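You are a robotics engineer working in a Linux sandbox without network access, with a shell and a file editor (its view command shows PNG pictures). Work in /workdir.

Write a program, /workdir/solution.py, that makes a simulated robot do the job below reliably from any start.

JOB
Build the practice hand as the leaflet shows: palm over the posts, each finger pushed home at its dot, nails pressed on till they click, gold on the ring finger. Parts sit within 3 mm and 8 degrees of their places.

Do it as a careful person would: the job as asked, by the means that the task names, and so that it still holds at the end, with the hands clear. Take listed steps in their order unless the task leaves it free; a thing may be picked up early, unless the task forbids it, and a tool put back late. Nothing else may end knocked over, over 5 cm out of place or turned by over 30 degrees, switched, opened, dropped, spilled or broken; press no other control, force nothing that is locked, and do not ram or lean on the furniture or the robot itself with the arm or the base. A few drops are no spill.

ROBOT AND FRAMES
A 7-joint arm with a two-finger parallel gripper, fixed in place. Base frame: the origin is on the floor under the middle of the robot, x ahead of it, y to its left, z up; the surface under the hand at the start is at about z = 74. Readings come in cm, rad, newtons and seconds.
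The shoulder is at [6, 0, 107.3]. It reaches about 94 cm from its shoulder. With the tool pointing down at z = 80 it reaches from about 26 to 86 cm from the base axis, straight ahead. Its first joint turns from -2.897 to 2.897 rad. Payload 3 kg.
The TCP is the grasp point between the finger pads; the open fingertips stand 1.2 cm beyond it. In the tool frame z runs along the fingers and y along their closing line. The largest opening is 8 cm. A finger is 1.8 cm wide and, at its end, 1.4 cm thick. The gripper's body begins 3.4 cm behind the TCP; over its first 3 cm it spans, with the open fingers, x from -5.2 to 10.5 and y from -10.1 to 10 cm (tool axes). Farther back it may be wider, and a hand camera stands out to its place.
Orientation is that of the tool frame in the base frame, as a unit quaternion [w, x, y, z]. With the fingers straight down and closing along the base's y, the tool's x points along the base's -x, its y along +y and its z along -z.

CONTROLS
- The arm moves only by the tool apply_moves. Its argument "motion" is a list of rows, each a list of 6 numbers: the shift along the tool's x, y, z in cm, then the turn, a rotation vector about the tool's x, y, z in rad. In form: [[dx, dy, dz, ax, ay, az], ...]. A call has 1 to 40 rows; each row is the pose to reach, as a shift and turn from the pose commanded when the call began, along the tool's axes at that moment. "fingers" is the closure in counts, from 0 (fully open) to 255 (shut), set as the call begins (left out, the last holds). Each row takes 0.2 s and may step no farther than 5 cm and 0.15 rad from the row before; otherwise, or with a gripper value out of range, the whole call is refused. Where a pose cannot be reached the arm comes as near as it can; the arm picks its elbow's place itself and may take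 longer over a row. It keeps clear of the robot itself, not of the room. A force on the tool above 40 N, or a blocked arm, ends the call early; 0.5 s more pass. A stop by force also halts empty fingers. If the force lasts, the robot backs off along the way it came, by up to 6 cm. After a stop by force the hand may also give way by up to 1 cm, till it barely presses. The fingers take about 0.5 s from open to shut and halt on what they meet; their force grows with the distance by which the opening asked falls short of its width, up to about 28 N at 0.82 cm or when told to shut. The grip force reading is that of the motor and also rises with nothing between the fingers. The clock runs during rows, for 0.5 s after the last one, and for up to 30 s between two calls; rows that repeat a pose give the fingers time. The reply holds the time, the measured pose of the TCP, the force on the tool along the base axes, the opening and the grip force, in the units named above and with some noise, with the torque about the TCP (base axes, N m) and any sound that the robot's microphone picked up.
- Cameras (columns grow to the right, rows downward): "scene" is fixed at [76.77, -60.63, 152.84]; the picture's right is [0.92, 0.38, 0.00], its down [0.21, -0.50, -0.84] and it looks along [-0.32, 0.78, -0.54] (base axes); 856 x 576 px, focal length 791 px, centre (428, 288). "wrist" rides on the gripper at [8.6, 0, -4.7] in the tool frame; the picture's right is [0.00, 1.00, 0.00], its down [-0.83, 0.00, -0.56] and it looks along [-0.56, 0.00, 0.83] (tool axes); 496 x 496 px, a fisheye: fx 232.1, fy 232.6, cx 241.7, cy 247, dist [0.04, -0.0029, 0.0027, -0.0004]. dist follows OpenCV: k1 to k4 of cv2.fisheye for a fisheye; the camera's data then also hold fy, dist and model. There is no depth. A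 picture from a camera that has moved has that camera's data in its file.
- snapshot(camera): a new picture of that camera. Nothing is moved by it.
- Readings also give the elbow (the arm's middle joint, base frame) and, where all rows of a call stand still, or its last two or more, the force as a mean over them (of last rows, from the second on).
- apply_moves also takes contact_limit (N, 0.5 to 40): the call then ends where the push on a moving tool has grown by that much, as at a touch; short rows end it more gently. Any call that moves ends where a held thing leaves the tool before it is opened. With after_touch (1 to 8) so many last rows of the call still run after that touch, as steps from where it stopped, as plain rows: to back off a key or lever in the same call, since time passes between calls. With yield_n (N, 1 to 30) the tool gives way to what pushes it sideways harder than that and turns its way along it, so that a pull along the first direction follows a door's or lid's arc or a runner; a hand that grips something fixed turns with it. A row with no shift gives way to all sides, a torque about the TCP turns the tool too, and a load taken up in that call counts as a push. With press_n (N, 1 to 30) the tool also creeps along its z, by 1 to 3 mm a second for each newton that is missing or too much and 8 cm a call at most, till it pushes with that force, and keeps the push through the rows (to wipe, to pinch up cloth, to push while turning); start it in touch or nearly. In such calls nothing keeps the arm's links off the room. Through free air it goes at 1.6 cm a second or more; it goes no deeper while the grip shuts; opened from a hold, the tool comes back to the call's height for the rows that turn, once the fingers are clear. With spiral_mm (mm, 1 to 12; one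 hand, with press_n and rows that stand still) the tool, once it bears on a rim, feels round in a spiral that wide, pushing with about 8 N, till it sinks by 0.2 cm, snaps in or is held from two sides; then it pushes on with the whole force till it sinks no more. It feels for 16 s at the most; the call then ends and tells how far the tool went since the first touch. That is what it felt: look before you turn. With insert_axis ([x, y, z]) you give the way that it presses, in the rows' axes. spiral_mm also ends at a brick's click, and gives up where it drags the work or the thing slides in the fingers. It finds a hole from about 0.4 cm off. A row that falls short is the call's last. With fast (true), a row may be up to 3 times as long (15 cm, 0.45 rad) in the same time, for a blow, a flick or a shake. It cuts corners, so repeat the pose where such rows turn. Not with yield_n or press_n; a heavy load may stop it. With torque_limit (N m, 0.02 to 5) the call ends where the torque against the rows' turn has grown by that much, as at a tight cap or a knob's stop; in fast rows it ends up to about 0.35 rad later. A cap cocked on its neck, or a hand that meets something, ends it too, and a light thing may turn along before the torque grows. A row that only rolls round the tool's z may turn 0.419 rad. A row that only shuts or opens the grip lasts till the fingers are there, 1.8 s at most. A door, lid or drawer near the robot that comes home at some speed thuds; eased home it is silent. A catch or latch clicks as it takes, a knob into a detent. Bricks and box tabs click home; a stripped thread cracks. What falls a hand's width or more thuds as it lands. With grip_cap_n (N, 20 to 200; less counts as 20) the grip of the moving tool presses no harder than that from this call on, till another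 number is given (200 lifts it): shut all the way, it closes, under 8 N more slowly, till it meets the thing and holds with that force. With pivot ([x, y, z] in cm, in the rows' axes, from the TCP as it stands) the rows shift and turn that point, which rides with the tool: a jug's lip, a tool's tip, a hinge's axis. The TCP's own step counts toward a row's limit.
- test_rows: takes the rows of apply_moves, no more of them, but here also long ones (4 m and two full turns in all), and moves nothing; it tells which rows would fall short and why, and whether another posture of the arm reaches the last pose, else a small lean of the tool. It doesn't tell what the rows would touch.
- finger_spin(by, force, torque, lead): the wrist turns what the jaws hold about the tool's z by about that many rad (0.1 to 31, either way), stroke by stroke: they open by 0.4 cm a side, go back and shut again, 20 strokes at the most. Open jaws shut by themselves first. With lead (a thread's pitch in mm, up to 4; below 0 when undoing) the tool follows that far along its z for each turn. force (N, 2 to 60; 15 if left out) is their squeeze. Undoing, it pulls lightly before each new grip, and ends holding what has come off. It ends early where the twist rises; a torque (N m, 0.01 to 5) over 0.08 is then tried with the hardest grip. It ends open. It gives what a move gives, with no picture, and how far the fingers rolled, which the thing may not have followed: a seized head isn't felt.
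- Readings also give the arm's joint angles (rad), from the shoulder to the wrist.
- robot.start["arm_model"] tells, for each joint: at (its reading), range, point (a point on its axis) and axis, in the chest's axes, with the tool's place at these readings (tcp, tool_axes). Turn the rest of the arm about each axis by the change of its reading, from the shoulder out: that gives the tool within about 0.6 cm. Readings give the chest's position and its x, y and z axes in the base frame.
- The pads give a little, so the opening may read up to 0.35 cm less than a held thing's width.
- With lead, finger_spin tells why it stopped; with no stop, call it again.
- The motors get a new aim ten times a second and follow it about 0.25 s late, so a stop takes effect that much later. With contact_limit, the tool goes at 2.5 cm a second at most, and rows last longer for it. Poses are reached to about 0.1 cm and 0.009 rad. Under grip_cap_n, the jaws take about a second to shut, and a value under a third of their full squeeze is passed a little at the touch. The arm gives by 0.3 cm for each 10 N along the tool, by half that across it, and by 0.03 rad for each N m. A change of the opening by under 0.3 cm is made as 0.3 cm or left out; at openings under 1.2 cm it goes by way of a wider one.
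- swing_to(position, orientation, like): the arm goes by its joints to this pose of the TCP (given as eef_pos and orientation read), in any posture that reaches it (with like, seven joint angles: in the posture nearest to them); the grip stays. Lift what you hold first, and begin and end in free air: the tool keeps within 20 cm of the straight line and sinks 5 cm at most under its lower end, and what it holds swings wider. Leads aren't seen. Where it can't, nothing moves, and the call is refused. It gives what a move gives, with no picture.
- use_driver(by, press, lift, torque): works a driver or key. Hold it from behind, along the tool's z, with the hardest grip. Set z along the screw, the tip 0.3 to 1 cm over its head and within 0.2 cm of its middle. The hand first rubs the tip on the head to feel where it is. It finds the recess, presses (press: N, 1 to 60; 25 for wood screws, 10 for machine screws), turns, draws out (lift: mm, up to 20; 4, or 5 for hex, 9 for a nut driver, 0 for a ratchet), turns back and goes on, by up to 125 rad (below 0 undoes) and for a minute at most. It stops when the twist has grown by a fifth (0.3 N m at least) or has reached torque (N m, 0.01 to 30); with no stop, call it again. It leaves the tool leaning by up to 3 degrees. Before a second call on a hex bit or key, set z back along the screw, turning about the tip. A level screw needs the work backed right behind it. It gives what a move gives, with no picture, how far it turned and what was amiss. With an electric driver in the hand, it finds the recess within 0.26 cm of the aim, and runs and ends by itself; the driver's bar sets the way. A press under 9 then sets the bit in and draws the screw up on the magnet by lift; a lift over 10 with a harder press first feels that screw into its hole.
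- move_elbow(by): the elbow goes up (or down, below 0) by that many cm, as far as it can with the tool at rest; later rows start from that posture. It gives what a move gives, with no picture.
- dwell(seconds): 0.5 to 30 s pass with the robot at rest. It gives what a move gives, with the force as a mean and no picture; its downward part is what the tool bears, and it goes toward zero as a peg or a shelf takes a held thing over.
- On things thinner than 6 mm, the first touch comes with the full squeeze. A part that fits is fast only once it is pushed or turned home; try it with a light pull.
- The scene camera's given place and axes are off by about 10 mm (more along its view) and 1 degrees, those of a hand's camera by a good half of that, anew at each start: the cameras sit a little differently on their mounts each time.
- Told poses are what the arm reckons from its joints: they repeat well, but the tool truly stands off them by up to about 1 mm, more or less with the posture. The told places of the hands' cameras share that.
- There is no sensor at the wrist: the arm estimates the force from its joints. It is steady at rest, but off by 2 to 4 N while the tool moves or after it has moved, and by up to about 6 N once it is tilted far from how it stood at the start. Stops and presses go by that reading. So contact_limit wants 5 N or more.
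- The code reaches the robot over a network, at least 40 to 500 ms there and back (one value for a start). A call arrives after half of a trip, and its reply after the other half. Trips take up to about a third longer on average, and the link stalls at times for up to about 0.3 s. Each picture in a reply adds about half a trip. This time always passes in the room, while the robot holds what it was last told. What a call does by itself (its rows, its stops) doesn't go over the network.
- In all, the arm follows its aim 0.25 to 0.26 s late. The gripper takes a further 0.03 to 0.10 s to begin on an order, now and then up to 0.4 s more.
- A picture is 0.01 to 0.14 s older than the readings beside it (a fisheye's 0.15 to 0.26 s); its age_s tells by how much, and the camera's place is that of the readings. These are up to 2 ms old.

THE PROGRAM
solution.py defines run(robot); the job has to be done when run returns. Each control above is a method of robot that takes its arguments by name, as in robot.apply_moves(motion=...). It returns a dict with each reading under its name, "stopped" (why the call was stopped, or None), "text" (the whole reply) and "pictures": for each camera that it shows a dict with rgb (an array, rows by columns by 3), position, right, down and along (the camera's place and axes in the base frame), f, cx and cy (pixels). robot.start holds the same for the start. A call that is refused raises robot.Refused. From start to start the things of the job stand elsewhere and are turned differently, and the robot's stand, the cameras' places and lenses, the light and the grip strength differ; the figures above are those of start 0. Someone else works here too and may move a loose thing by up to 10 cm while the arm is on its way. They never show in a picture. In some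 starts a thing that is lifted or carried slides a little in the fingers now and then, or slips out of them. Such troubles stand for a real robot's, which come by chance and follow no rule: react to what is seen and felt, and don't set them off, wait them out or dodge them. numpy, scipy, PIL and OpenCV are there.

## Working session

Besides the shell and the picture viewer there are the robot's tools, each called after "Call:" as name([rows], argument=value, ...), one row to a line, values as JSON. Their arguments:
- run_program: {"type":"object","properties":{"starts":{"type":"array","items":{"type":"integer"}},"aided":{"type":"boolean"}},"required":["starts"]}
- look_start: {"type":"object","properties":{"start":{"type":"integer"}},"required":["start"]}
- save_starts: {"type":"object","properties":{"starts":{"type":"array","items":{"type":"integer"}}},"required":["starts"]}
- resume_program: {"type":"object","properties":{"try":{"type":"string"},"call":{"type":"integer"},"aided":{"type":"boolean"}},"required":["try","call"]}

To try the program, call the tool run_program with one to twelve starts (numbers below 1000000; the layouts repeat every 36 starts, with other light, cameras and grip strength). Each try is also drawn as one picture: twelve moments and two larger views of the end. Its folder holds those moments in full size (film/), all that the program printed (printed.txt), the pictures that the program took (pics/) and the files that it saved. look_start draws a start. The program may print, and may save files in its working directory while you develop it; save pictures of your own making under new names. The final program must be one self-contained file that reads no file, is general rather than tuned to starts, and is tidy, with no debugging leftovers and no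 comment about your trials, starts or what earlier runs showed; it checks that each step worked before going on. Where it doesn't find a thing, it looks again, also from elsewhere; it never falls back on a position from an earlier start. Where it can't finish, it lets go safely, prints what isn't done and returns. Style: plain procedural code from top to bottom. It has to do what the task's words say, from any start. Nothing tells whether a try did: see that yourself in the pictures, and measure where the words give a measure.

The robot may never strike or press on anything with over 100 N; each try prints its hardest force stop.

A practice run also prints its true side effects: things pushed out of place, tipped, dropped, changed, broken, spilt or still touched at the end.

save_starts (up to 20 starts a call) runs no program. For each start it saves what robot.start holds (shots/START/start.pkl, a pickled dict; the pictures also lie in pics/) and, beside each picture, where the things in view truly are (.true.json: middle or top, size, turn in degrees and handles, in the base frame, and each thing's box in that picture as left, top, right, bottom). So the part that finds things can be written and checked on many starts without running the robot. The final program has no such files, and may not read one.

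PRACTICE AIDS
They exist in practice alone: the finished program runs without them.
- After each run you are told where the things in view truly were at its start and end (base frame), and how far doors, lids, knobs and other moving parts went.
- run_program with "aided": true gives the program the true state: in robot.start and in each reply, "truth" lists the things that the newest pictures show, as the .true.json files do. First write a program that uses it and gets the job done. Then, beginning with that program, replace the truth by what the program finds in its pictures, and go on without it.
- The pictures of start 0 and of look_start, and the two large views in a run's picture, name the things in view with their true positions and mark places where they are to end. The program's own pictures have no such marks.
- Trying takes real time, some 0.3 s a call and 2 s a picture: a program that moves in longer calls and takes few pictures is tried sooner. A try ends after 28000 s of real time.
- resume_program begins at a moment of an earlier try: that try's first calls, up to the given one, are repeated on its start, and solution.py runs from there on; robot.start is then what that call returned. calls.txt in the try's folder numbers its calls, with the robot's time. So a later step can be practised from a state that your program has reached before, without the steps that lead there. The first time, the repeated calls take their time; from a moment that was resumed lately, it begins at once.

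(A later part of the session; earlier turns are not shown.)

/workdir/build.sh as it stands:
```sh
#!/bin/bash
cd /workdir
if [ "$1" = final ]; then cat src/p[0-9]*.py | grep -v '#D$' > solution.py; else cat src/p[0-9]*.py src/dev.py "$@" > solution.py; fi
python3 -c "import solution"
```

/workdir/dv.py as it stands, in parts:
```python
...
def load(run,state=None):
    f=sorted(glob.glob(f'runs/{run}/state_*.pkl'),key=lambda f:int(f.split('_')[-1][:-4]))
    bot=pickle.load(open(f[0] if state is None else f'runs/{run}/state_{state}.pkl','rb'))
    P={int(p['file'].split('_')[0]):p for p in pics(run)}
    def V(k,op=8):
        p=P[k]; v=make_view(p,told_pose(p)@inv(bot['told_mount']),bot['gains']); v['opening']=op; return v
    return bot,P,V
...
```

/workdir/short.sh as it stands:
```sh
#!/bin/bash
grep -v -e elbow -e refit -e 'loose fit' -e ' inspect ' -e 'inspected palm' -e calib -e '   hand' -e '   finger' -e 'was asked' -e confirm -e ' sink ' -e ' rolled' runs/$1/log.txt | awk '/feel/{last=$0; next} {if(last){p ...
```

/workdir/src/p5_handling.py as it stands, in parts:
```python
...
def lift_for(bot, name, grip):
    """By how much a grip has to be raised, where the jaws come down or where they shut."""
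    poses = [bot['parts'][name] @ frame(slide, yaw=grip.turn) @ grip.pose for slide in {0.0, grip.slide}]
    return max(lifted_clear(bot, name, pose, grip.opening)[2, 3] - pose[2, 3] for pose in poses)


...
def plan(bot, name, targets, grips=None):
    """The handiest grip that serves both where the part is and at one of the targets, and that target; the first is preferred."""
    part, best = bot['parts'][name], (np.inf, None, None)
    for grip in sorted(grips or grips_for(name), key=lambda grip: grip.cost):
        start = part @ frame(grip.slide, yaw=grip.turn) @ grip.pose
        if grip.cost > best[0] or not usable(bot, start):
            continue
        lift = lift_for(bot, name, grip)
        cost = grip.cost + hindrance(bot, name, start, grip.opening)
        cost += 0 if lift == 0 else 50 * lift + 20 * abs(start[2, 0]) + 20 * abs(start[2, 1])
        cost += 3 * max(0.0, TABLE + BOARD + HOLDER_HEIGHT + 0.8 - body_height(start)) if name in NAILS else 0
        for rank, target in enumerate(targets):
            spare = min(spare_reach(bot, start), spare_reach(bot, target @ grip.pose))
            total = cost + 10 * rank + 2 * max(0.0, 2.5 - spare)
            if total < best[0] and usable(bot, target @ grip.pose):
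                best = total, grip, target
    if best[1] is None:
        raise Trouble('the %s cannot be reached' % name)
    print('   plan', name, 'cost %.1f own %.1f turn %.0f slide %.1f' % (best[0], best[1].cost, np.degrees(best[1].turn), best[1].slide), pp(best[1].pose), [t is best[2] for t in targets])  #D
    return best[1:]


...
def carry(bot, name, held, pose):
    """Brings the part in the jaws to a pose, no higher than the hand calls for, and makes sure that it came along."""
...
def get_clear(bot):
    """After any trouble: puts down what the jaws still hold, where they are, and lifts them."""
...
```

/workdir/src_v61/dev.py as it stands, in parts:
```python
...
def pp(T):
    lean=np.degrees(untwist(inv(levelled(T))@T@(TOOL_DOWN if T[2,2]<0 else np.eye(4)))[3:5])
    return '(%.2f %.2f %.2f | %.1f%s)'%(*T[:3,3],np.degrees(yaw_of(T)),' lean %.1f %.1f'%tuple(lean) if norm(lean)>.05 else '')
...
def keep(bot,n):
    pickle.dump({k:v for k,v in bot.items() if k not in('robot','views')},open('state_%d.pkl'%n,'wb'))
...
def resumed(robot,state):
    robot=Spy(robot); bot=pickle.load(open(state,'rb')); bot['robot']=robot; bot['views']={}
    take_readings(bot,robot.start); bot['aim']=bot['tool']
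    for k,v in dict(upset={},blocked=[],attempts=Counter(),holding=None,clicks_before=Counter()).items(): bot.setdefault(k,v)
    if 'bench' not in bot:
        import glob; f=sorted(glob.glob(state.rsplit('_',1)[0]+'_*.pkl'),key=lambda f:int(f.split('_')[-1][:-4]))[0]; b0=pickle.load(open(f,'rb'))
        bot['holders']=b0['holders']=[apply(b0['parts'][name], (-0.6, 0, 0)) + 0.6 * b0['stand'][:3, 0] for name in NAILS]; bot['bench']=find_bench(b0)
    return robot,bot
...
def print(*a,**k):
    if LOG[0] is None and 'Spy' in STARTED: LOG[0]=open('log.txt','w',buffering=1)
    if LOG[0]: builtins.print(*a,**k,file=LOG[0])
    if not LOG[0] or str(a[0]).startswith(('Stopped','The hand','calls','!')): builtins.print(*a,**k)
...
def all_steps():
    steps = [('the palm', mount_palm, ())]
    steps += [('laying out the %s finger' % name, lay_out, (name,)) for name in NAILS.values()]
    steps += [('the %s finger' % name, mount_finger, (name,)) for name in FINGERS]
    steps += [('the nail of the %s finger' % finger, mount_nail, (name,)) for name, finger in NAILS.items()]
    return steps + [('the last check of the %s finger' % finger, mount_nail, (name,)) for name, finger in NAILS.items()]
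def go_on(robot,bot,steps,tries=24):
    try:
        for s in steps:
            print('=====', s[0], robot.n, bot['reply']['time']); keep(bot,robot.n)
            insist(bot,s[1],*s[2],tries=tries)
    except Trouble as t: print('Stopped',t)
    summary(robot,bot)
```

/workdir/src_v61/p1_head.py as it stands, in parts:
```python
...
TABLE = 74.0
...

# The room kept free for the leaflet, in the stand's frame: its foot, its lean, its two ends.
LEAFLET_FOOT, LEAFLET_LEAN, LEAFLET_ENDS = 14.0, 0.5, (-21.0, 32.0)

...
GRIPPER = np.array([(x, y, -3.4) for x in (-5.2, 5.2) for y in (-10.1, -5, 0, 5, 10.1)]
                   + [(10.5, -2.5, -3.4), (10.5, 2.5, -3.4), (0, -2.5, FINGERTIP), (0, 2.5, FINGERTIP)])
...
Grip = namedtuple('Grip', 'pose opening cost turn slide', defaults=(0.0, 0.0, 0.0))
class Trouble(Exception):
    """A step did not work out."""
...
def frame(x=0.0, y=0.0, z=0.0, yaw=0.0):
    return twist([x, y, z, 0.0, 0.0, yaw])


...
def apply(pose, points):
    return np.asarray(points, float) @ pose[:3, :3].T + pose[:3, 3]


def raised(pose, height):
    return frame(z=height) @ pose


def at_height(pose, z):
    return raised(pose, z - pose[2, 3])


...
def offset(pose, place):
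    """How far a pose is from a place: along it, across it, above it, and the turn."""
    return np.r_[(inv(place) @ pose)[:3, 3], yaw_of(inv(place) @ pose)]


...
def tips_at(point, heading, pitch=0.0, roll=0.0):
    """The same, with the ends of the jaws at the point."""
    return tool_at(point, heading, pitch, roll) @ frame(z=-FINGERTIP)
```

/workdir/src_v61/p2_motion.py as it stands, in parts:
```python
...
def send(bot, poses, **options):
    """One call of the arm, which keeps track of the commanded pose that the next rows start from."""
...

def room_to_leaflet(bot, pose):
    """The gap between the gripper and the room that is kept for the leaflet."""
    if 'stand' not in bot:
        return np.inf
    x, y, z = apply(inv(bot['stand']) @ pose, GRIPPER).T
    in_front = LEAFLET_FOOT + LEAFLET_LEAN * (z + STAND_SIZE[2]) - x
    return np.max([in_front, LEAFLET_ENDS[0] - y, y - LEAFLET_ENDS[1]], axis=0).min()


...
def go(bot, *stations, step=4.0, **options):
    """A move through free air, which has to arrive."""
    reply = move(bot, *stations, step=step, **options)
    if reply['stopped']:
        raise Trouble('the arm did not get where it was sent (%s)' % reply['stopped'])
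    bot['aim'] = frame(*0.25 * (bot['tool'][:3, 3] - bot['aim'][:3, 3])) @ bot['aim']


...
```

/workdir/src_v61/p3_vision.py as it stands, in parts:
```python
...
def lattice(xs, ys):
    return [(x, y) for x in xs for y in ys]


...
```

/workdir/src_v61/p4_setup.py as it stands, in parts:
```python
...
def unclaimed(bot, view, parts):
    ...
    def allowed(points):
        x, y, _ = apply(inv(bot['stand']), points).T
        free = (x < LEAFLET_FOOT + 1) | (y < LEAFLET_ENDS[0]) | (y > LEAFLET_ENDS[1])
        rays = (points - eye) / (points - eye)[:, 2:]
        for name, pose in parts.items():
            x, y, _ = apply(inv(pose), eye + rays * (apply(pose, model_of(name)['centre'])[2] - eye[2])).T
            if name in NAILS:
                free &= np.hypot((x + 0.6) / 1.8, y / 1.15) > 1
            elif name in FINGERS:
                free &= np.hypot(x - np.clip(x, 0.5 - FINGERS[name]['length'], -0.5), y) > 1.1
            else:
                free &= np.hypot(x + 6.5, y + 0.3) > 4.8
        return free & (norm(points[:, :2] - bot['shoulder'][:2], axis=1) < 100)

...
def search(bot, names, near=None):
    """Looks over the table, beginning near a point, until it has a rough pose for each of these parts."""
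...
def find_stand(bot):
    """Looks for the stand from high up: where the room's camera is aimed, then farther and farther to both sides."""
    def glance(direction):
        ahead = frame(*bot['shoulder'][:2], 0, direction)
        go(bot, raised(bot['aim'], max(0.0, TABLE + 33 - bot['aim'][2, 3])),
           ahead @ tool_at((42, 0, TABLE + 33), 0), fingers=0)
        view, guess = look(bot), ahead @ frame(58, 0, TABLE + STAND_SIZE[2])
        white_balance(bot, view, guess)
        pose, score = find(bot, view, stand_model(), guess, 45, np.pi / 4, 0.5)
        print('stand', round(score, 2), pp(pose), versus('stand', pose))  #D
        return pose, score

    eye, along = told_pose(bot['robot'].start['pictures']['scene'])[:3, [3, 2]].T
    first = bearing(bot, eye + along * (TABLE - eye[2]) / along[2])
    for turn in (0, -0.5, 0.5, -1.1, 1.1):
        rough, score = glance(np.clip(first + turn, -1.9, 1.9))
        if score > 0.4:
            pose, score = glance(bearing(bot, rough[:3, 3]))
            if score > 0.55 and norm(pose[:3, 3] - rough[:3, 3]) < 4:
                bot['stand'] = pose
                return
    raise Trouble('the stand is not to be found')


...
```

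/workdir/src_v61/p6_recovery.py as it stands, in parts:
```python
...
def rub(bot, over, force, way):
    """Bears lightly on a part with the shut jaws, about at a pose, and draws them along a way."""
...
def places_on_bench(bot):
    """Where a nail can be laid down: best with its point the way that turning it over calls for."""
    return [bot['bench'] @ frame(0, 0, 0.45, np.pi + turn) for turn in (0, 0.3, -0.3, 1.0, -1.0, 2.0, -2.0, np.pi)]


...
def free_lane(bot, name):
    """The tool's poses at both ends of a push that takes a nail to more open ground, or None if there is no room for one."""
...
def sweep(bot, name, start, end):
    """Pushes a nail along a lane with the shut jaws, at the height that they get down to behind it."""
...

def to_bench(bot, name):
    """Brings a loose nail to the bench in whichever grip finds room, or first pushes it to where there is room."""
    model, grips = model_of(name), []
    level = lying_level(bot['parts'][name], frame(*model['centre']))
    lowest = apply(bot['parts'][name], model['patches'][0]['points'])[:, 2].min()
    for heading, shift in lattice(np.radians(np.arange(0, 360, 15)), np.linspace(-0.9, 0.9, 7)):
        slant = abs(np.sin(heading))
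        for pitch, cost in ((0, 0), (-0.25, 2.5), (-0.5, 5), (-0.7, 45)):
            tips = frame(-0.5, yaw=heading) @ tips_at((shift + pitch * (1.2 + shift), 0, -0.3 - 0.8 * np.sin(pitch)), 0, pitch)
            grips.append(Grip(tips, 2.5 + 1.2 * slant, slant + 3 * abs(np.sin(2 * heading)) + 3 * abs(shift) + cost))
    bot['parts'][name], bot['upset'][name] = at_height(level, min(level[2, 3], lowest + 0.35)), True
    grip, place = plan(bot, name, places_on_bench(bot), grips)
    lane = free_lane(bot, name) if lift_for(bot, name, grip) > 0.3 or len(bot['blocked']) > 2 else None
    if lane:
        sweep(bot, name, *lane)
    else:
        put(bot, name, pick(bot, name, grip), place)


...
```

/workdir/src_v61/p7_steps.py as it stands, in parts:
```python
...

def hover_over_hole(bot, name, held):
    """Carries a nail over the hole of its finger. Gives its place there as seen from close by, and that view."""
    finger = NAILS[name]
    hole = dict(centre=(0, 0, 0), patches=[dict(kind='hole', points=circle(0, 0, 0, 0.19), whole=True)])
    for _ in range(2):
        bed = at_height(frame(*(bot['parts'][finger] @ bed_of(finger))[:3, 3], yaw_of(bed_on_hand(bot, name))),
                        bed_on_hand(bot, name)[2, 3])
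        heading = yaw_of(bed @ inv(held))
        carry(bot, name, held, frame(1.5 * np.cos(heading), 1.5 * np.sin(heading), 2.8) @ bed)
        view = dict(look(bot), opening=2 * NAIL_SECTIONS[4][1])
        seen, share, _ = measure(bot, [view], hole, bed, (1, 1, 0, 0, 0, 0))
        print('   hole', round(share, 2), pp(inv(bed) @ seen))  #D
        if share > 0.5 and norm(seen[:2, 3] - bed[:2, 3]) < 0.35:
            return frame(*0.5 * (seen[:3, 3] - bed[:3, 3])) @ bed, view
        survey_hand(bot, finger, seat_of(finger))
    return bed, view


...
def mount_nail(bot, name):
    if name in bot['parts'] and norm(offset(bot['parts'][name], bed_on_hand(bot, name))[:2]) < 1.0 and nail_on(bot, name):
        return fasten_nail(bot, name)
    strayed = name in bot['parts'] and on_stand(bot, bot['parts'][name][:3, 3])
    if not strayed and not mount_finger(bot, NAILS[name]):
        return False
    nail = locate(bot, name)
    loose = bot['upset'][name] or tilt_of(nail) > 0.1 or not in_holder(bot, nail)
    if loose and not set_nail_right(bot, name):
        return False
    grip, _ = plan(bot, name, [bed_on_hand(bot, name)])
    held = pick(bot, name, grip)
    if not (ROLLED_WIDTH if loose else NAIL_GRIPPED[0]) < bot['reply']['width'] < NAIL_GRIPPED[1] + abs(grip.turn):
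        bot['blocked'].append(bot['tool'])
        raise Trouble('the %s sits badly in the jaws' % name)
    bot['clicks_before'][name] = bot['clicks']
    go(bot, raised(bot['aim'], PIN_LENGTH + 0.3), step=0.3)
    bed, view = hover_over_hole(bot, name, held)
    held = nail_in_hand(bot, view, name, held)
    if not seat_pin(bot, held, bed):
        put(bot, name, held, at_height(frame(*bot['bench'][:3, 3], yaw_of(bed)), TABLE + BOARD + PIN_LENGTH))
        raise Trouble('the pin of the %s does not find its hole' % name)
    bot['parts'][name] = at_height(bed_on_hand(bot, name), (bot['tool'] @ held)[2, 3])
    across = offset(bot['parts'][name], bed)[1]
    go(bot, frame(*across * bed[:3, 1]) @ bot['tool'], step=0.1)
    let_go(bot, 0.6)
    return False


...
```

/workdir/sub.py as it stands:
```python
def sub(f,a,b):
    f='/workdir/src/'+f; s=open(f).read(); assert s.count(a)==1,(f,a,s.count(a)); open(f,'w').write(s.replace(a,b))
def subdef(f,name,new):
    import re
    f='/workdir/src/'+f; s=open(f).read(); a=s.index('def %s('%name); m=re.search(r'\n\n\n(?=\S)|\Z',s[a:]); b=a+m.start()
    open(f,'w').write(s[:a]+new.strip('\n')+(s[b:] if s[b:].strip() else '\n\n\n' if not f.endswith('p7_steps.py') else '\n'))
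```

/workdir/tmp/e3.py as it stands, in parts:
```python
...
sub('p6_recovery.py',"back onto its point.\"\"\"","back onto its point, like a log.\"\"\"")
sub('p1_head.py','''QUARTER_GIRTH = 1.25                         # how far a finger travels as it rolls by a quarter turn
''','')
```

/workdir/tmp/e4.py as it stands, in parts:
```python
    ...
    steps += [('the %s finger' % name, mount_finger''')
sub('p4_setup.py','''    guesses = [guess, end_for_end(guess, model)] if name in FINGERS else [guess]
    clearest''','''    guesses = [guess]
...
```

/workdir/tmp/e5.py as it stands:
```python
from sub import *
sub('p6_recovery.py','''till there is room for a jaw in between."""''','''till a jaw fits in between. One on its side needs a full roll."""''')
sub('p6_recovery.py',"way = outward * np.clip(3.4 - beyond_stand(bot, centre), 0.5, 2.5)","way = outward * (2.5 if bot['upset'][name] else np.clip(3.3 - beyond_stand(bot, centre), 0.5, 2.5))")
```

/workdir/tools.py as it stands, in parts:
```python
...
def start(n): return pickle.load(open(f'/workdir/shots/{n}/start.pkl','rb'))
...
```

View /workdir/tmp/a.png

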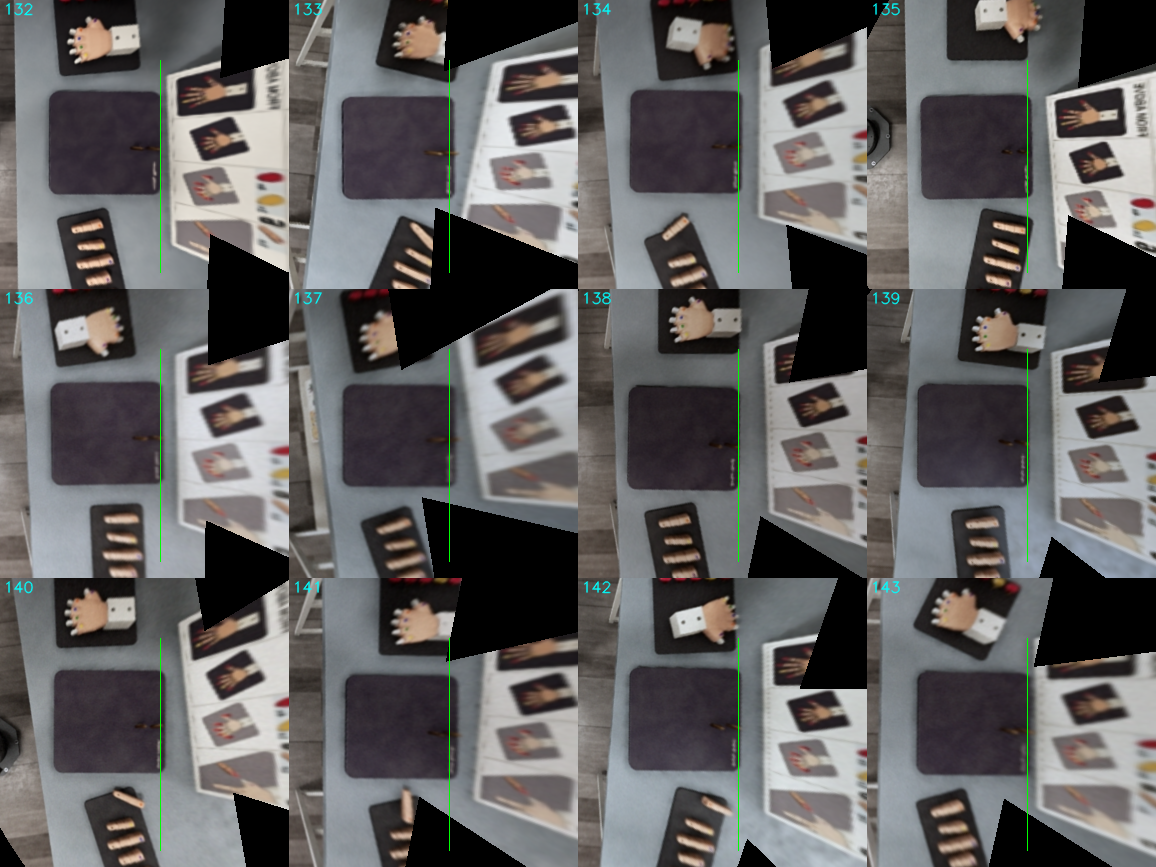

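```bash
cd /workdir && grep -E "plan |inspected (palm|thumb|ring|red nail 4)" runs/062_start141/log.txt | cut -c1-130 | head -24; grep -h "plan palm" runs/062*/log.txt | cut -c1-110
```

```text
   inspected palm  (80.60 -10.36 74.61 | 1.5) 
   plan palm cost 7.4 own 7.4 turn 0 slide 0.0 (-1.20 0.00 2.30 | 180.0 lean 0.0 24.0) [True, False]
   inspected palm  (72.49 14.84 75.34 | 1.7) 
   inspected thumb  (75.05 46.37 74.70 | -16.9) 
   plan thumb cost 3.1 own 1.7 turn 0 slide 0.0 (-3.68 0.00 1.72 | -0.0 lean 0.0 -15.0) [True, False]
   plan index cost 3.0 own 3.0 turn 0 slide 0.0 (-3.84 0.24 1.63 | -0.0 lean -11.5 0.0) [True, False]
   inspected palm  (72.49 14.85 75.34 | 1.7) 
   plan index cost 0.0 own 0.0 turn 0 slide 0.0 (-3.84 0.00 1.55 | -0.0) [True]
   inspected palm  (72.47 14.85 75.34 | 1.7) 
   plan index cost 0.0 own 0.0 turn 0 slide 0.0 (-3.84 0.00 1.55 | -0.0) [True]
   inspected palm  (72.48 14.84 75.32 | 1.7) 
   inspected palm  (72.50 14.82 75.34 | 1.7) 
   plan index cost 0.0 own 0.0 turn 0 slide 0.0 (-3.84 0.00 1.55 | -0.0) [True]
   inspected palm  (72.49 14.85 75.35 | 1.7) 
   inspected palm  (72.49 14.85 75.32 | 1.7) 
   plan index cost 0.0 own 0.0 turn 0 slide 0.0 (-3.84 0.00 1.55 | -0.0) [True]
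   inspected palm  (72.49 14.85 75.35 | 1.7) 
   plan index cost 0.0 own 0.0 turn 0 slide 0.0 (-3.84 0.00 1.55 | -0.0) [True, False]
   plan middle cost 0.4 own 0.3 turn 0 slide 0.0 (-4.50 0.00 1.59 | -0.0 lean 0.0 -3.0) [True, False]
   inspected ring  (77.21 50.96 74.70 | -9.6) 
   plan ring cost 6.2 own 5.2 turn 0 slide 0.0 (-5.86 -0.24 1.79 | 3.0 lean 11.0 -15.2) [True, False]
   plan little cost 0.0 own 0.0 turn 0 slide 0.0 (-3.28 0.00 1.55 | -0.0) [True, False]
   inspected palm  (72.48 14.85 75.32 | 1.7) 
   plan little cost 0.0 own 0.0 turn 0 slide 0.0 (-3.28 0.00 1.55 | -0.0) [True]
   plan palm cost 0.0 own 0.0 turn 0 slide 0.0 (-1.20 0.00 2.30 | -0.0) [True, False]
   plan palm cost 0.3 own 0.3 turn 0 slide 0.0 (-1.20 0.00 2.30 | -0.0 lean 0.0 -3.0) [True, False]
   plan palm cost 5.3 own 5.3 turn 0 slide 0.0 (-1.20 0.00 2.30 | 180.0 lean 0.0 3.0) [True, False]
   plan palm cost 5.3 own 5.3 turn 0 slide 0.0 (-1.20 0.00 2.30 | 180.0 lean 0.0 3.0) [True, False]
   plan palm cost 0.0 own 0.0 turn 0 slide 0.0 (-1.20 0.00 2.30 | -0.0) [True, False]
   plan palm cost 0.9 own 0.9 turn 0 slide 0.0 (-1.20 0.00 2.30 | -0.0 lean 0.0 -9.0) [True, False]
   plan palm cost 0.0 own 0.0 turn 0 slide 0.0 (-1.20 0.00 2.30 | -0.0) [True, False]
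   plan palm cost 0.0 own 0.0 turn 0 slide 0.0 (-1.20 0.00 2.30 | -0.0) [True, False]
   plan palm cost 0.0 own 0.0 turn 0 slide 0.0 (-1.20 0.00 2.30 | -0.0) [True, False]
   plan palm cost 7.4 own 7.4 turn 0 slide 0.0 (-1.20 0.00 2.30 | 180.0 lean 0.0 24.0) [True, False]
   plan palm cost 0.0 own 0.0 turn 0 slide 0.0 (-1.20 0.00 2.30 | -0.0) [True, False]
   plan palm cost 0.0 own 0.0 turn 0 slide 0.0 (-1.20 0.00 2.30 | -0.0) [True, False]
   plan palm cost 0.0 own 0.0 turn 0 slide 0.0 (-1.20 0.00 2.30 | -0.0) [True, False]
```

```bash
cd /workdir && PYTHONPATH=. python3 - <<'E'
from sub import *
sub('p1_head.py',"""# The room kept free for the leaflet, in the stand's frame: its foot, its lean, its two ends.
""","""# The room kept free for the leaflet, from where the stand is first seen: its foot, its lean, its two ends.
""")
subdef('p2_motion.py','room_to_leaflet','''
def clear_of_leaflet(bot, points):
    """How far points lie outside the room that is kept for the leaflet, which never overlaps the stand."""
    x, y, z = apply(inv(bot['leaflet']), points).T
    foot = max(0.0, offset(bot['stand'], bot['leaflet'])[0] + LEAFLET_FOOT)
    return np.max([foot + LEAFLET_LEAN * z - x, LEAFLET_ENDS[0] - y, y - LEAFLET_ENDS[1]], axis=0)


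def room_to_leaflet(bot, pose):
    return clear_of_leaflet(bot, apply(pose, GRIPPER)).min()
''')
sub('p4_setup.py',"""        x, y, _ = apply(inv(bot['stand']), points).T
        free = (x < LEAFLET_FOOT + 1) | (y < LEAFLET_ENDS[0]) | (y > LEAFLET_ENDS[1])
""","""        free = clear_of_leaflet(bot, points) > -0.5
""")
sub('p4_setup.py',"""                bot['stand'] = pose
""","""                bot['stand'] = pose
                bot.setdefault('leaflet', at_height(pose, TABLE) @ frame(LEAFLET_FOOT))
""")
sub('p6_recovery.py',"""        for pitch, cost in ((0, 0), (-0.25, 2.5), (-0.5, 5), (-0.7, 45)):
            tips = frame(-0.5, yaw=heading) @ tips_at((shift + pitch * (1.2 + shift), 0, -0.3 - 0.8 * np.sin(pitch)), 0, pitch)
""","""        for pitch, cost in ((0, 0), (-0.25, 2.5), (-0.5, 5), (0.25, 20), (-0.7, 45)):
            ahead = shift * (1 - abs(pitch)) + 1.2 * pitch
            tips = frame(-0.5, yaw=heading) @ tips_at((ahead, 0, 0.8 * abs(np.sin(pitch)) - 0.3), 0, pitch)
""")
sub('p6_recovery.py',"""    grip, place = plan(bot, name, places_on_bench(bot), grips)
""","""    bot['leaflet'] = bot['leaflet'] @ frame(max(0.0, 1.8 - clear_of_leaflet(bot, apply(level, model['centre']))))
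    grip, place = plan(bot, name, places_on_bench(bot), grips)
""")
sub('p6_recovery.py','''or first pushes it to where there is room."""
''','''or first pushes it to where there is room.

    A nail that lies far back shows that the leaflet begins behind it.
    """
''')
sub('p7_steps.py',"""    bed, view = hover_over_hole(bot, name, held)
    held = nail""","""    leave_leaflet(bot, name, held)
    bed, view = hover_over_hole(bot, name, held)
    held = nail""")
sub('p7_steps.py',"""def hover_over_hole(""",'''def leave_leaflet(bot, name, held):
    """Brings a nail from far back to the middle of the table, so that its way does not pass close by the leaflet."""
    along, across, _, _ = offset(bot['tool'], bot['leaflet'])
    if along > 2.5 - LEAFLET_FOOT:
        way = (-2.0 - LEAFLET_FOOT - along, np.clip(-24.0 - across, 0.0, 10.0), 2.0)
        carry(bot, name, held, frame(*bot['leaflet'][:3, :3] @ way) @ bot['aim'] @ held)


def hover_over_hole(''')
sub('dev.py',"""    if 'bench' not in bot:""","""    bot.setdefault('leaflet',at_height(bot['stand'],TABLE)@frame(LEAFLET_FOOT))
    if 'bench' not in bot:""")
E
cat > src/exp29.py <<'E'
def run(robot):
    robot,bot=resumed(robot,'/workdir/runs/062_start143/state_485.pkl')
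    bot['parts']['red nail 4']=frame(55.8,46.3,75.7); get_clear(bot)
    go_on(robot,bot,all_steps()[15:16],16)
E
./build.sh src/exp29.py; python3 -c "import solution"; grep -n "room_to_leaflet\|usable(" src/p*.py | cut -c1-140
```

```text
src/p2_motion.py:47:def room_to_leaflet(bot, pose):
src/p2_motion.py:56:def usable(bot, pose):
src/p2_motion.py:58:            and norm(pose[:2, 3]) > 30 and room_to_leaflet(bot, pose) > 0.3 and body_height(pose) > TABLE + STAND_SIZE[2
src/p2_motion.py:112:        if all(room_to_leaflet(bot, passed) > 0.3 and spare_reach(bot, passed) > 0.7 for passed in path(bot, *detour, 2
src/p4_setup.py:13:        if seen[2] > np.cos(0.62) * norm(seen) and usable(bot, pose) and spare_reach(bot, pose) > 1.5:
src/p5_handling.py:80:        if grip.cost > best[0] or not usable(bot, start):
src/p5_handling.py:89:            if total < best[0] and usable(bot, target @ grip.pose):
src/p6_recovery.py:96:            if width > -0.2 and merit > best[0] and all(usable(bot, end) for end in ends):
```

Call:
resume_program(try="062_start143", call=500)

```text
start 143: the program ran to its end; ended at 1273 s after 232 calls; force stops 0; side effects: none; picture: runs/063_start143/film.png
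truly, at the start (base frame, cm): practice stand middle [42.5, 56.0, 76.2], turned -45.0 degrees; practice palm middle [59.4, 35.4, 75.9], turned -19.0 degrees; practice ring finger middle [15.1, 81.2, 75.4], turned -59.0 degrees; practice thumb middle [17.3, 77.1, 75.4], turned -66.0 degrees; practice middle finger middle [19.3, 73.5, 75.4], turned -62.0 degrees; practice little finger middle [21.2, 69.8, 75.4], turned -57.0 degrees; practice index finger middle [23.4, 65.8, 75.4], turned -64.0 degrees; practice nail middle [66.2, 24.9, 76.0], turned -19.0 degrees; practice nail middle [67.3, 28.2, 76.0], turned -19.0 degrees; practice nail middle [68.5, 31.6, 76.0], turned -19.0 degrees; practice nail middle [69.7, 35.0, 76.0], turned -19.0 degrees; practice nail middle [70.9, 38.4, 76.0], turned -19.0 degrees
truly, at the end (base frame, cm): practice stand middle [42.5, 56.0, 76.2], turned -45.0 degrees; practice palm middle [45.1, 58.4, 76.7], turned -44.0 degrees; practice thumb middle [47.2, 51.6, 76.1], turned 15.0 degrees; practice nail middle [47.8, 49.3, 76.6], turned 14.0 degrees; practice nail middle [61.7, 56.1, 74.4], turned 60.0 degrees; practice hand leaflet middle [61.0, 73.8, 87.3], turned -46.0 degrees; palm board middle [61.9, 34.5, 75.0], turned -19.0 degrees
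truly, parts that move: pink order box inner wall turns from 90 (shut) to 0 (open) degrees: -0 at the start, -0 to -0 on the way, -0 at the end
Stopped the jaws did not get the red nail 4
calls 232 pics 67 sim 1273.2 real 362
```

```bash
cd /workdir && grep -v -e elbow -e "pin shows" -e "loose fit" -e "inspect red" runs/063_start143/log.txt | cut -c1-130 | head -70
```

```text
===== the nail of the little finger 2 869.6
   hand 0.77 0.81 (47.50 62.62 75.29 | 45.3) 
   finger little 0.96 0.97 (-0.04 -0.03 0.06 | -1.4)
   rolled red nail 4 [0. 0.] (55.80 46.30 75.70 | -0.0)
   search red nail 4 0.7 (61.71 55.13 75.70 | -21.4)
   inspected red nail 4 UPSET (62.18 55.78 74.28 | -28.5) 
   plan red nail 4 cost 100.1 own 23.4 turn 0 slide 0.0 (-0.56 -0.21 1.06 | 75.0 lean -0.0 -14.3) [True, False, False, False, Fals
   gripped red nail 4 0.0 (-0.32 -0.02 -1.36 | -0.2 lean -0.2 -0.0)
Trying again: the jaws did not get the red nail 4
   hand 0.8 0.81 (47.52 62.61 75.30 | 45.3) 
   finger little 0.97 0.95 (-0.03 -0.03 0.02 | -1.4)
   inspected red nail 4 UPSET (62.21 55.80 74.23 | -28.6) 
   plan red nail 4 cost 112.6 own 25.2 turn 0 slide 0.0 (-0.67 -0.65 1.06 | 75.0 lean -0.0 -14.3) [True, False, False, False, Fals
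   gripped red nail 4 0.0 (-0.34 -0.02 -1.41 | 0.1 lean 0.5 0.2)
Trying again: the jaws did not get the red nail 4
   hand 0.77 0.78 (47.50 62.63 75.32 | 45.3) 
   finger little 0.95 0.94 (-0.03 -0.03 -0.00 | -1.4)
   inspected red nail 4 UPSET (62.19 55.77 74.24 | -29.7) 
   plan red nail 4 cost 122.0 own 23.4 turn 0 slide 0.0 (-0.56 -0.21 1.06 | 75.0 lean -0.0 -14.3) [True, False, False, False, Fals
   gripped red nail 4 0.0 (-0.36 0.02 -1.38 | -0.1 lean -0.2 -0.2)
Trying again: the jaws did not get the red nail 4
   hand 0.81 0.8 (47.49 62.63 75.32 | 45.3) 
   finger little 0.94 0.98 (-0.03 -0.03 0.03 | -1.4)
   inspected red nail 4 UPSET (62.19 55.78 74.24 | -29.7) 
   plan red nail 4 cost 131.7 own 25.2 turn 0 slide 0.0 (-0.67 -0.65 1.06 | 75.0 lean -0.0 -14.3) [True, False, False, False, Fals
   gripped red nail 4 0.0 (-0.35 0.01 -1.40 | 0.1)
Trying again: the jaws did not get the red nail 4
   hand 0.79 0.8 (47.48 62.61 75.33 | 45.4) 
   finger little 0.95 0.94 (-0.03 -0.04 0.02 | -1.5)
   inspected red nail 4 UPSET (62.18 55.77 74.28 | -30.2) 
   plan red nail 4 cost 131.1 own 22.5 turn 0 slide 0.0 (-0.50 0.00 1.06 | 75.0 lean -0.0 -14.3) [True, False, False, False, False
   gripped red nail 4 0.0 (-0.33 0.02 -1.35 | -0.2 lean -0.2 -0.0)
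Trying again: the jaws did not get the red nail 4
   hand 0.8 0.8 (47.48 62.63 75.33 | 45.4) 
   finger little 0.95 0.97 (-0.02 -0.05 0.03 | -1.5)
   inspected red nail 4 UPSET (62.21 55.79 74.26 | -28.9) 
   plan red nail 4 cost 148.9 own 25.2 turn 0 slide 0.0 (-0.67 -0.65 1.06 | 75.0 lean -0.0 -14.3) [True, False, False, False, Fals
   gripped red nail 4 0.0 (-0.33 -0.01 -1.34 | 0.2 lean 0.1 0.1)
Trying again: the jaws did not get the red nail 4
   hand 0.78 0.79 (47.47 62.64 75.37 | 45.4) 
   finger little 0.97 0.92 (-0.03 -0.04 0.04 | -1.4)
   inspected red nail 4 UPSET (62.21 55.79 74.23 | -28.5) 
   plan red nail 4 cost 159.1 own 23.4 turn 0 slide 0.0 (-0.56 -0.21 1.06 | 75.0 lean -0.0 -14.3) [True, False, False, False, Fals
   gripped red nail 4 0.0 (-0.36 0.01 -1.39 | 0.1 lean 0.0 -0.2)
Trying again: the jaws did not get the red nail 4
   hand 0.79 0.79 (47.49 62.62 75.32 | 45.4) 
   finger little 0.96 0.95 (-0.03 -0.03 0.02 | -1.4)
   inspected red nail 4 UPSET (62.18 55.77 74.26 | -28.9) 
   plan red nail 4 cost 166.8 own 25.2 turn 0 slide 0.0 (-0.67 -0.65 1.06 | 75.0 lean -0.0 -14.3) [True, False, False, False, Fals
   gripped red nail 4 0.0 (-0.33 0.01 -1.38 | -0.2 lean -0.3 0.2)
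Trying again: the jaws did not get the red nail 4
   hand 0.82 0.81 (47.50 62.63 75.33 | 45.4) 
   finger little 0.95 0.95 (-0.04 -0.04 0.03 | -1.4)
   inspected red nail 4 UPSET (62.18 55.80 74.23 | -30.5) 
   plan red nail 4 cost 177.8 own 23.4 turn 0 slide 0.0 (-0.56 -0.21 1.06 | 75.0 lean -0.0 -14.3) [True, False, False, False, Fals
   gripped red nail 4 0.0 (-0.30 -0.00 -1.45 | 0.2 lean 0.3 -0.2)
Trying again: the jaws did not get the red nail 4
   hand 0.83 0.79 (47.50 62.62 75.34 | 45.4) 
   finger little 0.96 0.95 (-0.03 -0.04 0.02 | -1.5)
   inspected red nail 4 UPSET (62.20 55.79 74.24 | -29.9) 
   plan red nail 4 cost 188.0 own 24.3 turn 0 slide 0.0 (-0.62 -0.43 1.06 | 75.0 lean -0.0 -14.3) [True, False, False, False, Fals
   gripped red nail 4 0.0 (-0.36 -0.02 -1.38 | -0.2 lean 0.1 0.1)
Trying again: the jaws did not get the red nail 4
   hand 0.79 0.79 (47.47 62.64 75.34 | 45.4) 
   finger little 0.95 0.97 (-0.02 -0.05 0.03 | -1.5)
   inspected red nail 4 UPSET (62.20 55.80 74.20 | -30.1) 
   plan red nail 4 cost 200.4 own 23.4 turn 0 slide 0.0 (-0.56 -0.21 1.06 | 75.0 lean -0.0 -14.3) [True, False, False, False, Fals
   gripped red nail 4 0.0 (-0.34 0.02 -1.45 | -0.1 lean 0.1 -0.1)
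Trying again: the jaws did not get the red nail 4
   hand 0.82 0.79 (47.49 62.63 75.31 | 45.3) 
```

```bash
cd /workdir && PYTHONPATH=. python3 - <<'E'
from sub import *
sub('p6_recovery.py',"""def to_bench(""",'''def tug(bot, name):
    """Bears on a nail that has no room around it, and drags it towards the bench."""
    nail = bot['parts'][name]
    way = (bot['bench'] - nail)[:2, 3]
    way *= 3.0 / norm(way)
    touches = [Grip(frame(-0.6, yaw=heading) @ tips_at((2.8 * pitch, aside, 0.4 + abs(pitch)), 0, pitch), 0.0, abs(aside) + 4 * abs(pitch))
               for heading in np.radians(range(0, 360, 15)) for aside, pitch in lattice(np.linspace(-1.6, 1.6, 9), (0, 0.25, -0.25))]
    touch, bot['parts'][name] = plan(bot, name, [frame(*way) @ nail], touches)
    rub(bot, nail @ touch.pose, 4, way)
    bot['blocked'] = []


def to_bench(''')
sub('p6_recovery.py',"""    lane = free_lane(bot, name) if lift_for(bot, name, grip) > 0.3 or len(bot['blocked']) > 2 else None
    if lane:
        sweep(bot, name, *lane)
""","""    lift = lift_for(bot, name, grip)
    lane = free_lane(bot, name) if lift > 0.3 or len(bot['blocked']) > 2 else None
    if lane:
        sweep(bot, name, *lane)
    elif len(bot['blocked']) > (0 if lift > 1.0 else 4):
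        tug(bot, name)
""")
E
./build.sh src/exp29.py; python3 -c "import solution"
```

```text
(no output)
```

Call:
resume_program(try="062_start143", call=500)

```text
start 143: the program ran to its end; ended at 1147 s after 161 calls; force stops 0; side effects: none; picture: runs/064_start143/film.png
truly, at the start (base frame, cm): practice stand middle [42.5, 56.0, 76.2], turned -45.0 degrees; practice palm middle [59.4, 35.4, 75.9], turned -19.0 degrees; practice ring finger middle [15.1, 81.2, 75.4], turned -59.0 degrees; practice thumb middle [17.3, 77.1, 75.4], turned -66.0 degrees; practice middle finger middle [19.3, 73.5, 75.4], turned -62.0 degrees; practice little finger middle [21.2, 69.8, 75.4], turned -57.0 degrees; practice index finger middle [23.4, 65.8, 75.4], turned -64.0 degrees; practice nail middle [66.2, 24.9, 76.0], turned -19.0 degrees; practice nail middle [67.3, 28.2, 76.0], turned -19.0 degrees; practice nail middle [68.5, 31.6, 76.0], turned -19.0 degrees; practice nail middle [69.7, 35.0, 76.0], turned -19.0 degrees; practice nail middle [70.9, 38.4, 76.0], turned -19.0 degrees
truly, at the end (base frame, cm): practice stand middle [42.6, 56.0, 76.2], turned -45.0 degrees; practice palm middle [45.1, 58.4, 76.7], turned -45.0 degrees; practice ring finger middle [36.1, 53.5, 76.1], turned -53.0 degrees; practice thumb middle [47.2, 51.6, 76.1], turned 15.0 degrees; practice middle finger middle [38.0, 50.7, 76.1], turned -37.0 degrees; practice little finger middle [35.5, 56.9, 76.1], turned -68.0 degrees; practice index finger middle [41.1, 49.6, 76.1], turned -22.0 degrees; practice nail middle [47.8, 49.3, 76.6], turned 14.0 degrees; practice nail middle [39.9, 46.6, 76.6], turned -22.0 degrees; practice nail middle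 [35.6, 47.7, 76.6], turned -38.0 degrees; practice nail middle [33.3, 51.4, 76.6], turned -52.0 degrees; practice nail middle [33.0, 55.9, 76.6], turned -67.0 degrees; practice hand leaflet middle [61.0, 73.8, 87.3], turned -46.0 degrees; finger board middle [19.2, 73.5, 74.3], turned -62.0 degrees; palm board middle [61.9, 34.4, 75.0], turned -19.0 degrees
calls 161 pics 30 sim 1146.5 real 336
```

```bash
cd /workdir && ./short.sh 064_start143 "=====" 120 | grep -v -e trail -e pinch | head -40; grep -h TRUE runs/062*/log.txt | python3 -c "
import sys,re,numpy as np
R={}
for l in sys.stdin:
    n=l.split()[1]; v=[[float(x) for x in m] for m in re.findall(r'\(([-\d.]+) ([-\d.]+) ([-\d.]+) \| ([-\d.]+)',l)]
    R.setdefault(n,[]).append(np.ravel(v))
for n in R: print(n,np.abs(R[n]).max(0))
"
```

```text
===== the nail of the little finger 2 872.3
   search red nail 4 0.0 (55.80 46.30 75.70 | -0.0)
   search red nail 4 0.0 (62.89 36.15 75.70 | -0.0)
   search red nail 4 0.0 (20.58 78.68 75.70 | -0.0)
   search red nail 4 0.84 (32.42 53.30 75.70 | 7.3)
   pin shows 0.83
   inspected red nail 4 UPSET (32.25 53.29 75.56 | 6.8) 
   plan red nail 4 cost 2.7 own 2.7 turn 0 slide 0.0 (-1.40 0.00 0.90 | -0.0) [True, False, False, False, False, False, 
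   gripped red nail 4 1.21 (-0.02 -0.02 -0.03 | 0.1 lean 0.2 0.0)
   set down red nail 4 (-0.01 0.08 -0.16 | 0.1 lean 0.2 0.2)
   pin shows 0.7
   inspected red nail 4 UPSET (60.93 31.19 74.85 | -18.2) 
   pin shows -0.0
   inspected red nail 4  (57.21 32.43 75.10 | 148.5 lean -22.6 -13.1) 
      feel [-0.    0.    0.85] [0.8 0.1 3.5] [0. 0.]
   rubbed [-1.2, 0.1, 3.9] None
   pin shows -0.0
   inspected red nail 4  (57.40 32.53 75.10 | 149.9 lean -0.0 -14.0) 
   plan red nail 4 cost 0.0 own 0.0 turn 0 slide 0.0 (-0.20 0.00 1.03 | -0.0) [True]
   gripped red nail 4 1.17 (0.01 -0.01 -0.03 | 0.3 lean -0.3 -0.1)
   hole 1.0 (-0.09 -0.01 0.00 | -0.0)
   in hand red nail 4 0.59 (0.00 -0.01 0.02 | 0.0)
      feel [-0.03 -0.02  0.31] [-2.5 -1.1  6.9] [0.05 0.02]
   pin 0 0 (-0.03 -0.01 0.31 | 0.1 lean -0.1 0.0)
      feel [-0.02  0.02  0.04] [-1.1  0.7  3.6] [0. 0.]
   pin 0.14 0.0 (0.13 0.02 0.04 | 0.1 lean -0.1 -0.1)
   nail on red nail 4 0.81 0.98 (-0.09 0.07 0.26 | 1.1)
   pin shows -0.0
      feel [0.01 0.05 1.36] [ 0.9 -0.5 21. ] [-0.07 -0.27]
      #155 {} [33.38, 56.04, 78.14] F [-2.9, -1.0, 26.2] w 0.0 None snap
      feel [-0.    0.03  1.45] [-2.4 -1.5 25.9] [-0.06 -0.31]
   nail on red nail 4 0.81 0.98 (-0.10 0.04 0.12 | 1.3)
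   pin shows -0.0
calls 161 pics 30 sim 1146.5 real 336
```

Call:
resume_program(try="062_start143", call=504)

```text
start 143: the program ran to its end; ended at 1109 s after 129 calls; force stops 0; side effects: none; picture: runs/065_start143/film.png
truly, at the start (base frame, cm): practice stand middle [42.5, 56.0, 76.2], turned -45.0 degrees; practice palm middle [59.4, 35.4, 75.9], turned -19.0 degrees; practice ring finger middle [15.1, 81.2, 75.4], turned -59.0 degrees; practice thumb middle [17.3, 77.1, 75.4], turned -66.0 degrees; practice middle finger middle [19.3, 73.5, 75.4], turned -62.0 degrees; practice little finger middle [21.2, 69.8, 75.4], turned -57.0 degrees; practice index finger middle [23.4, 65.8, 75.4], turned -64.0 degrees; practice nail middle [66.2, 24.9, 76.0], turned -19.0 degrees; practice nail middle [67.3, 28.2, 76.0], turned -19.0 degrees; practice nail middle [68.5, 31.6, 76.0], turned -19.0 degrees; practice nail middle [69.7, 35.0, 76.0], turned -19.0 degrees; practice nail middle [70.9, 38.4, 76.0], turned -19.0 degrees
truly, at the end (base frame, cm): practice stand middle [42.5, 56.0, 76.2], turned -45.0 degrees; practice palm middle [45.0, 58.4, 76.7], turned -45.0 degrees; practice ring finger middle [36.1, 53.5, 76.1], turned -53.0 degrees; practice thumb middle [47.2, 51.6, 76.1], turned 15.0 degrees; practice middle finger middle [38.0, 50.7, 76.1], turned -37.0 degrees; practice little finger middle [35.4, 56.8, 76.1], turned -66.0 degrees; practice index finger middle [41.1, 49.6, 76.1], turned -22.0 degrees; practice nail middle [47.8, 49.3, 76.6], turned 14.0 degrees; practice nail middle [39.9, 46.7, 76.6], turned -22.0 degrees; practice nail middle [35.6, 47.7, 76.6], turned -38.0 degrees; practice nail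 middle [33.3, 51.4, 76.6], turned -52.0 degrees; practice nail middle [33.0, 55.7, 76.6], turned -67.0 degrees; practice hand leaflet middle [61.0, 73.8, 87.3], turned -46.0 degrees; finger board middle [19.2, 73.5, 74.3], turned -62.0 degrees; palm board middle [62.0, 34.5, 75.0], turned -19.0 degrees
calls 129 pics 30 sim 1109.2 real 308
```

```bash
cd /workdir && ./short.sh 065_start143 "=====" 120 | grep -v -e trail -e pinch -e "pin shows" | head -40
```

```text
===== the nail of the little finger 1 875.9
   search red nail 4 0.0 (55.80 46.30 75.70 | -0.0)
   search red nail 4 0.0 (62.89 36.15 75.70 | -0.0)
   search red nail 4 0.0 (20.58 78.68 75.70 | -0.0)
   search red nail 4 0.54 (31.66 50.71 75.70 | 24.6)
   search red nail 4 0.0 (31.87 70.17 75.70 | -0.0)
   search red nail 4 0.0 (44.49 29.13 75.70 | -0.0)
   search red nail 4 0.28 (30.39 50.20 75.70 | -27.1)
   search red nail 4 0.79 (31.42 50.63 75.70 | 29.9)
   inspected red nail 4  (30.69 50.13 75.80 | -135.4 lean 22.3 -13.6) 
   plan red nail 4 cost 0.0 own 0.0 turn 0 slide 0.0 (-0.50 0.00 0.90 | -0.0) [True, False, False, False, False, False, 
   gripped red nail 4 1.09 (-0.02 0.02 -0.01 | 0.4 lean -0.1 -0.0)
   set down red nail 4 (-0.02 -0.10 0.50 | 0.1 lean 0.1 -0.1)
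   inspected red nail 4 UPSET (60.98 30.65 74.95 | -18.4) 
      #64 {} [57.3, 31.89, 76.15] F [-0.2, 0.1, 0.6] w 1.36 row 3: the held thing left the tool; the 
   inspected red nail 4  (58.11 31.51 75.10 | 157.9 lean -0.1 -14.0) 
   plan red nail 4 cost 0.0 own 0.0 turn 0 slide 0.0 (-0.20 0.00 1.03 | -0.0) [True]
   gripped red nail 4 1.21 (0.02 -0.02 0.04 | -0.1 lean -0.2 -0.1)
   hole 1.0 (0.01 -0.03 0.00 | 0.0)
   in hand red nail 4 0.58 (0.00 0.00 -0.01 | -0.0)
      feel [ 0.05 -0.02  0.14] [0.2 1.  3.1] [0. 0.]
   pin 0 0 (0.04 -0.03 0.14 | 0.1 lean 0.1 0.1)
   nail on red nail 4 0.83 0.96 (-0.16 -0.10 0.29 | -0.1)
      feel [0.01 0.05 1.39] [-0.8  0.7 22.4] [-0.15 -0.18]
      #123 {} [33.39, 55.89, 78.13] F [-1.4, -2.1, 26.0] w 0.0 None snap
      feel [0.04 0.05 1.45] [-1.4 -1.1 26.2] [-0.17 -0.2 ]
   nail on red nail 4 0.84 0.96 (-0.14 -0.13 0.17 | 0.5)
calls 129 pics 30 sim 1109.2 real 308
```

```bash
cd /workdir && grep "===== the nail of the thumb" runs/062_start{138,142,139}/log.txt; cat > src/exp30.py <<'E'
def run(robot):
    global hover_over_hole
    import glob
    for f in STATES:
        if norm(np.array(pickle.load(open(f,'rb'))['reply']['eef_pos'])-robot.start['eef_pos'])<1: break
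    robot,bot=resumed(robot,f); rng=np.random.default_rng(int(abs(robot.start['eef_pos'][0])*100)+SEED)
    real=hover_over_hole; done=[]
    def hover_over_hole(bot,name,held):
        if name in done: return real(bot,name,held)
        done.append(name); keepl=bot['leaflet']; bot['leaflet']=at_height(bot['stand'],TABLE)@frame(18.5)
        x,y=[(13.6,-13.6),(12.,-13.6),(14.6,-11),(13.,-15),(14.5,-13)][len(done)-1]
        carry(bot,name,held,bot['stand']@frame(x+.6,y,1.0))
        send(bot,[bot['aim']]*3,fingers=0); bot['holding']=None
        print('===== dropped',name,robot.n,pp(inv(bot['stand'])@bot['parts'][name])); keep(bot,robot.n)
        go(bot,raised(bot['aim'],6)); bot['leaflet']=at_height(bot['stand'],TABLE)@frame(14)
        raise Trouble('dropped on purpose')
    for s in all_steps()[11:16]: go_on(robot,bot,[s],20)
SEED=0
E
python3 - <<'E'
import re
S=[]
for s in (138,142,139):
    n=re.search(r'===== the nail of the thumb finger (\d+)',open(f'/workdir/runs/062_start{s}/log.txt').read())[1]; S.append(f'/workdir/runs/062_start{s}/state_{n}.pkl')
open('/workdir/src/exp30.py','a').write('STATES=%r\n'%S)
E
./build.sh src/exp30.py; python3 -c "import solution"
```

```text
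runs/062_start138/log.txt:===== the nail of the thumb finger 254 621.8
runs/062_start142/log.txt:===== the nail of the thumb finger 341 766.5
runs/062_start139/log.txt:===== the nail of the thumb finger 235 513.8
```

Call:
resume_program(try="062_start138", call=254)

```text
start 138: the program ran to its end; ended at 2685 s after 853 calls; force stops 0; side effects: none; picture: runs/066_start138/film.png
truly, at the start (base frame, cm): practice stand middle [59.0, 14.4, 76.2], turned -87.0 degrees; practice palm middle [64.1, -14.3, 75.9], turned -88.0 degrees; practice ring finger middle [58.4, 51.4, 75.4], turned -96.0 degrees; practice thumb middle [57.7, 46.9, 75.4], turned -103.0 degrees; practice middle finger middle [57.0, 42.7, 75.4], turned -99.0 degrees; practice little finger middle [56.4, 38.7, 75.4], turned -94.0 degrees; practice index finger middle [55.7, 34.2, 75.4], turned -101.0 degrees; practice nail middle [56.7, -24.5, 76.0], turned -88.0 degrees; practice nail middle [60.3, -24.4, 76.0], turned -88.0 degrees; practice nail middle [63.9, -24.2, 76.0], turned -88.0 degrees; practice nail middle [67.5, -24.1, 76.0], turned -88.0 degrees; practice nail middle [71.1, -24.0, 76.0], turned -88.0 degrees; palm board middle [64.2, -17.0, 75.0], turned -88.0 degrees
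truly, at the end (base frame, cm): practice stand middle [59.0, 14.4, 76.2], turned -87.0 degrees; practice palm middle [62.4, 14.5, 76.7], turned -86.0 degrees; practice ring finger middle [52.4, 16.9, 76.1], turned -94.0 degrees; practice thumb middle [59.5, 8.0, 76.1], turned -28.0 degrees; practice middle finger middle [52.0, 13.6, 76.1], turned -79.0 degrees; practice little finger middle [54.3, 19.7, 76.1], turned -109.0 degrees; practice index finger middle [53.7, 10.6, 76.1], turned -64.0 degrees; practice nail middle [71.2, 0.0, 74.4], turned -128.0 degrees; practice nail middle [74.2, 5.4, 74.4], turned -129.0 degrees; practice nail middle [72.1, -2.9, 74.4], turned -101.0 degrees; practice nail middle [72.6, 0.6, 74.4], turned 109.0 degrees; practice hand leaflet middle [89.8, 12.7, 87.3], turned -90.0 degrees; palm board middle [64.5, -17.5, 75.0], turned -87.0 degrees; finger board middle [57.0, 42.7, 74.3], turned -99.0 degrees
Stopped the red nail 1 cannot be reached
calls 232 pics 100 sim 1180.4 real 509
calls 417 pics 140 sim 1622.3 real 986
Stopped the red nail 3 is not to be found
calls 465 pics 159 sim 1729.8 real 1088
Stopped the gold nail is not to be found
calls 569 pics 206 sim 2019.0 real 1337
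Stopped the red nail 4 cannot be reached
calls 853 pics 298 sim 2684.8 real 1785
```

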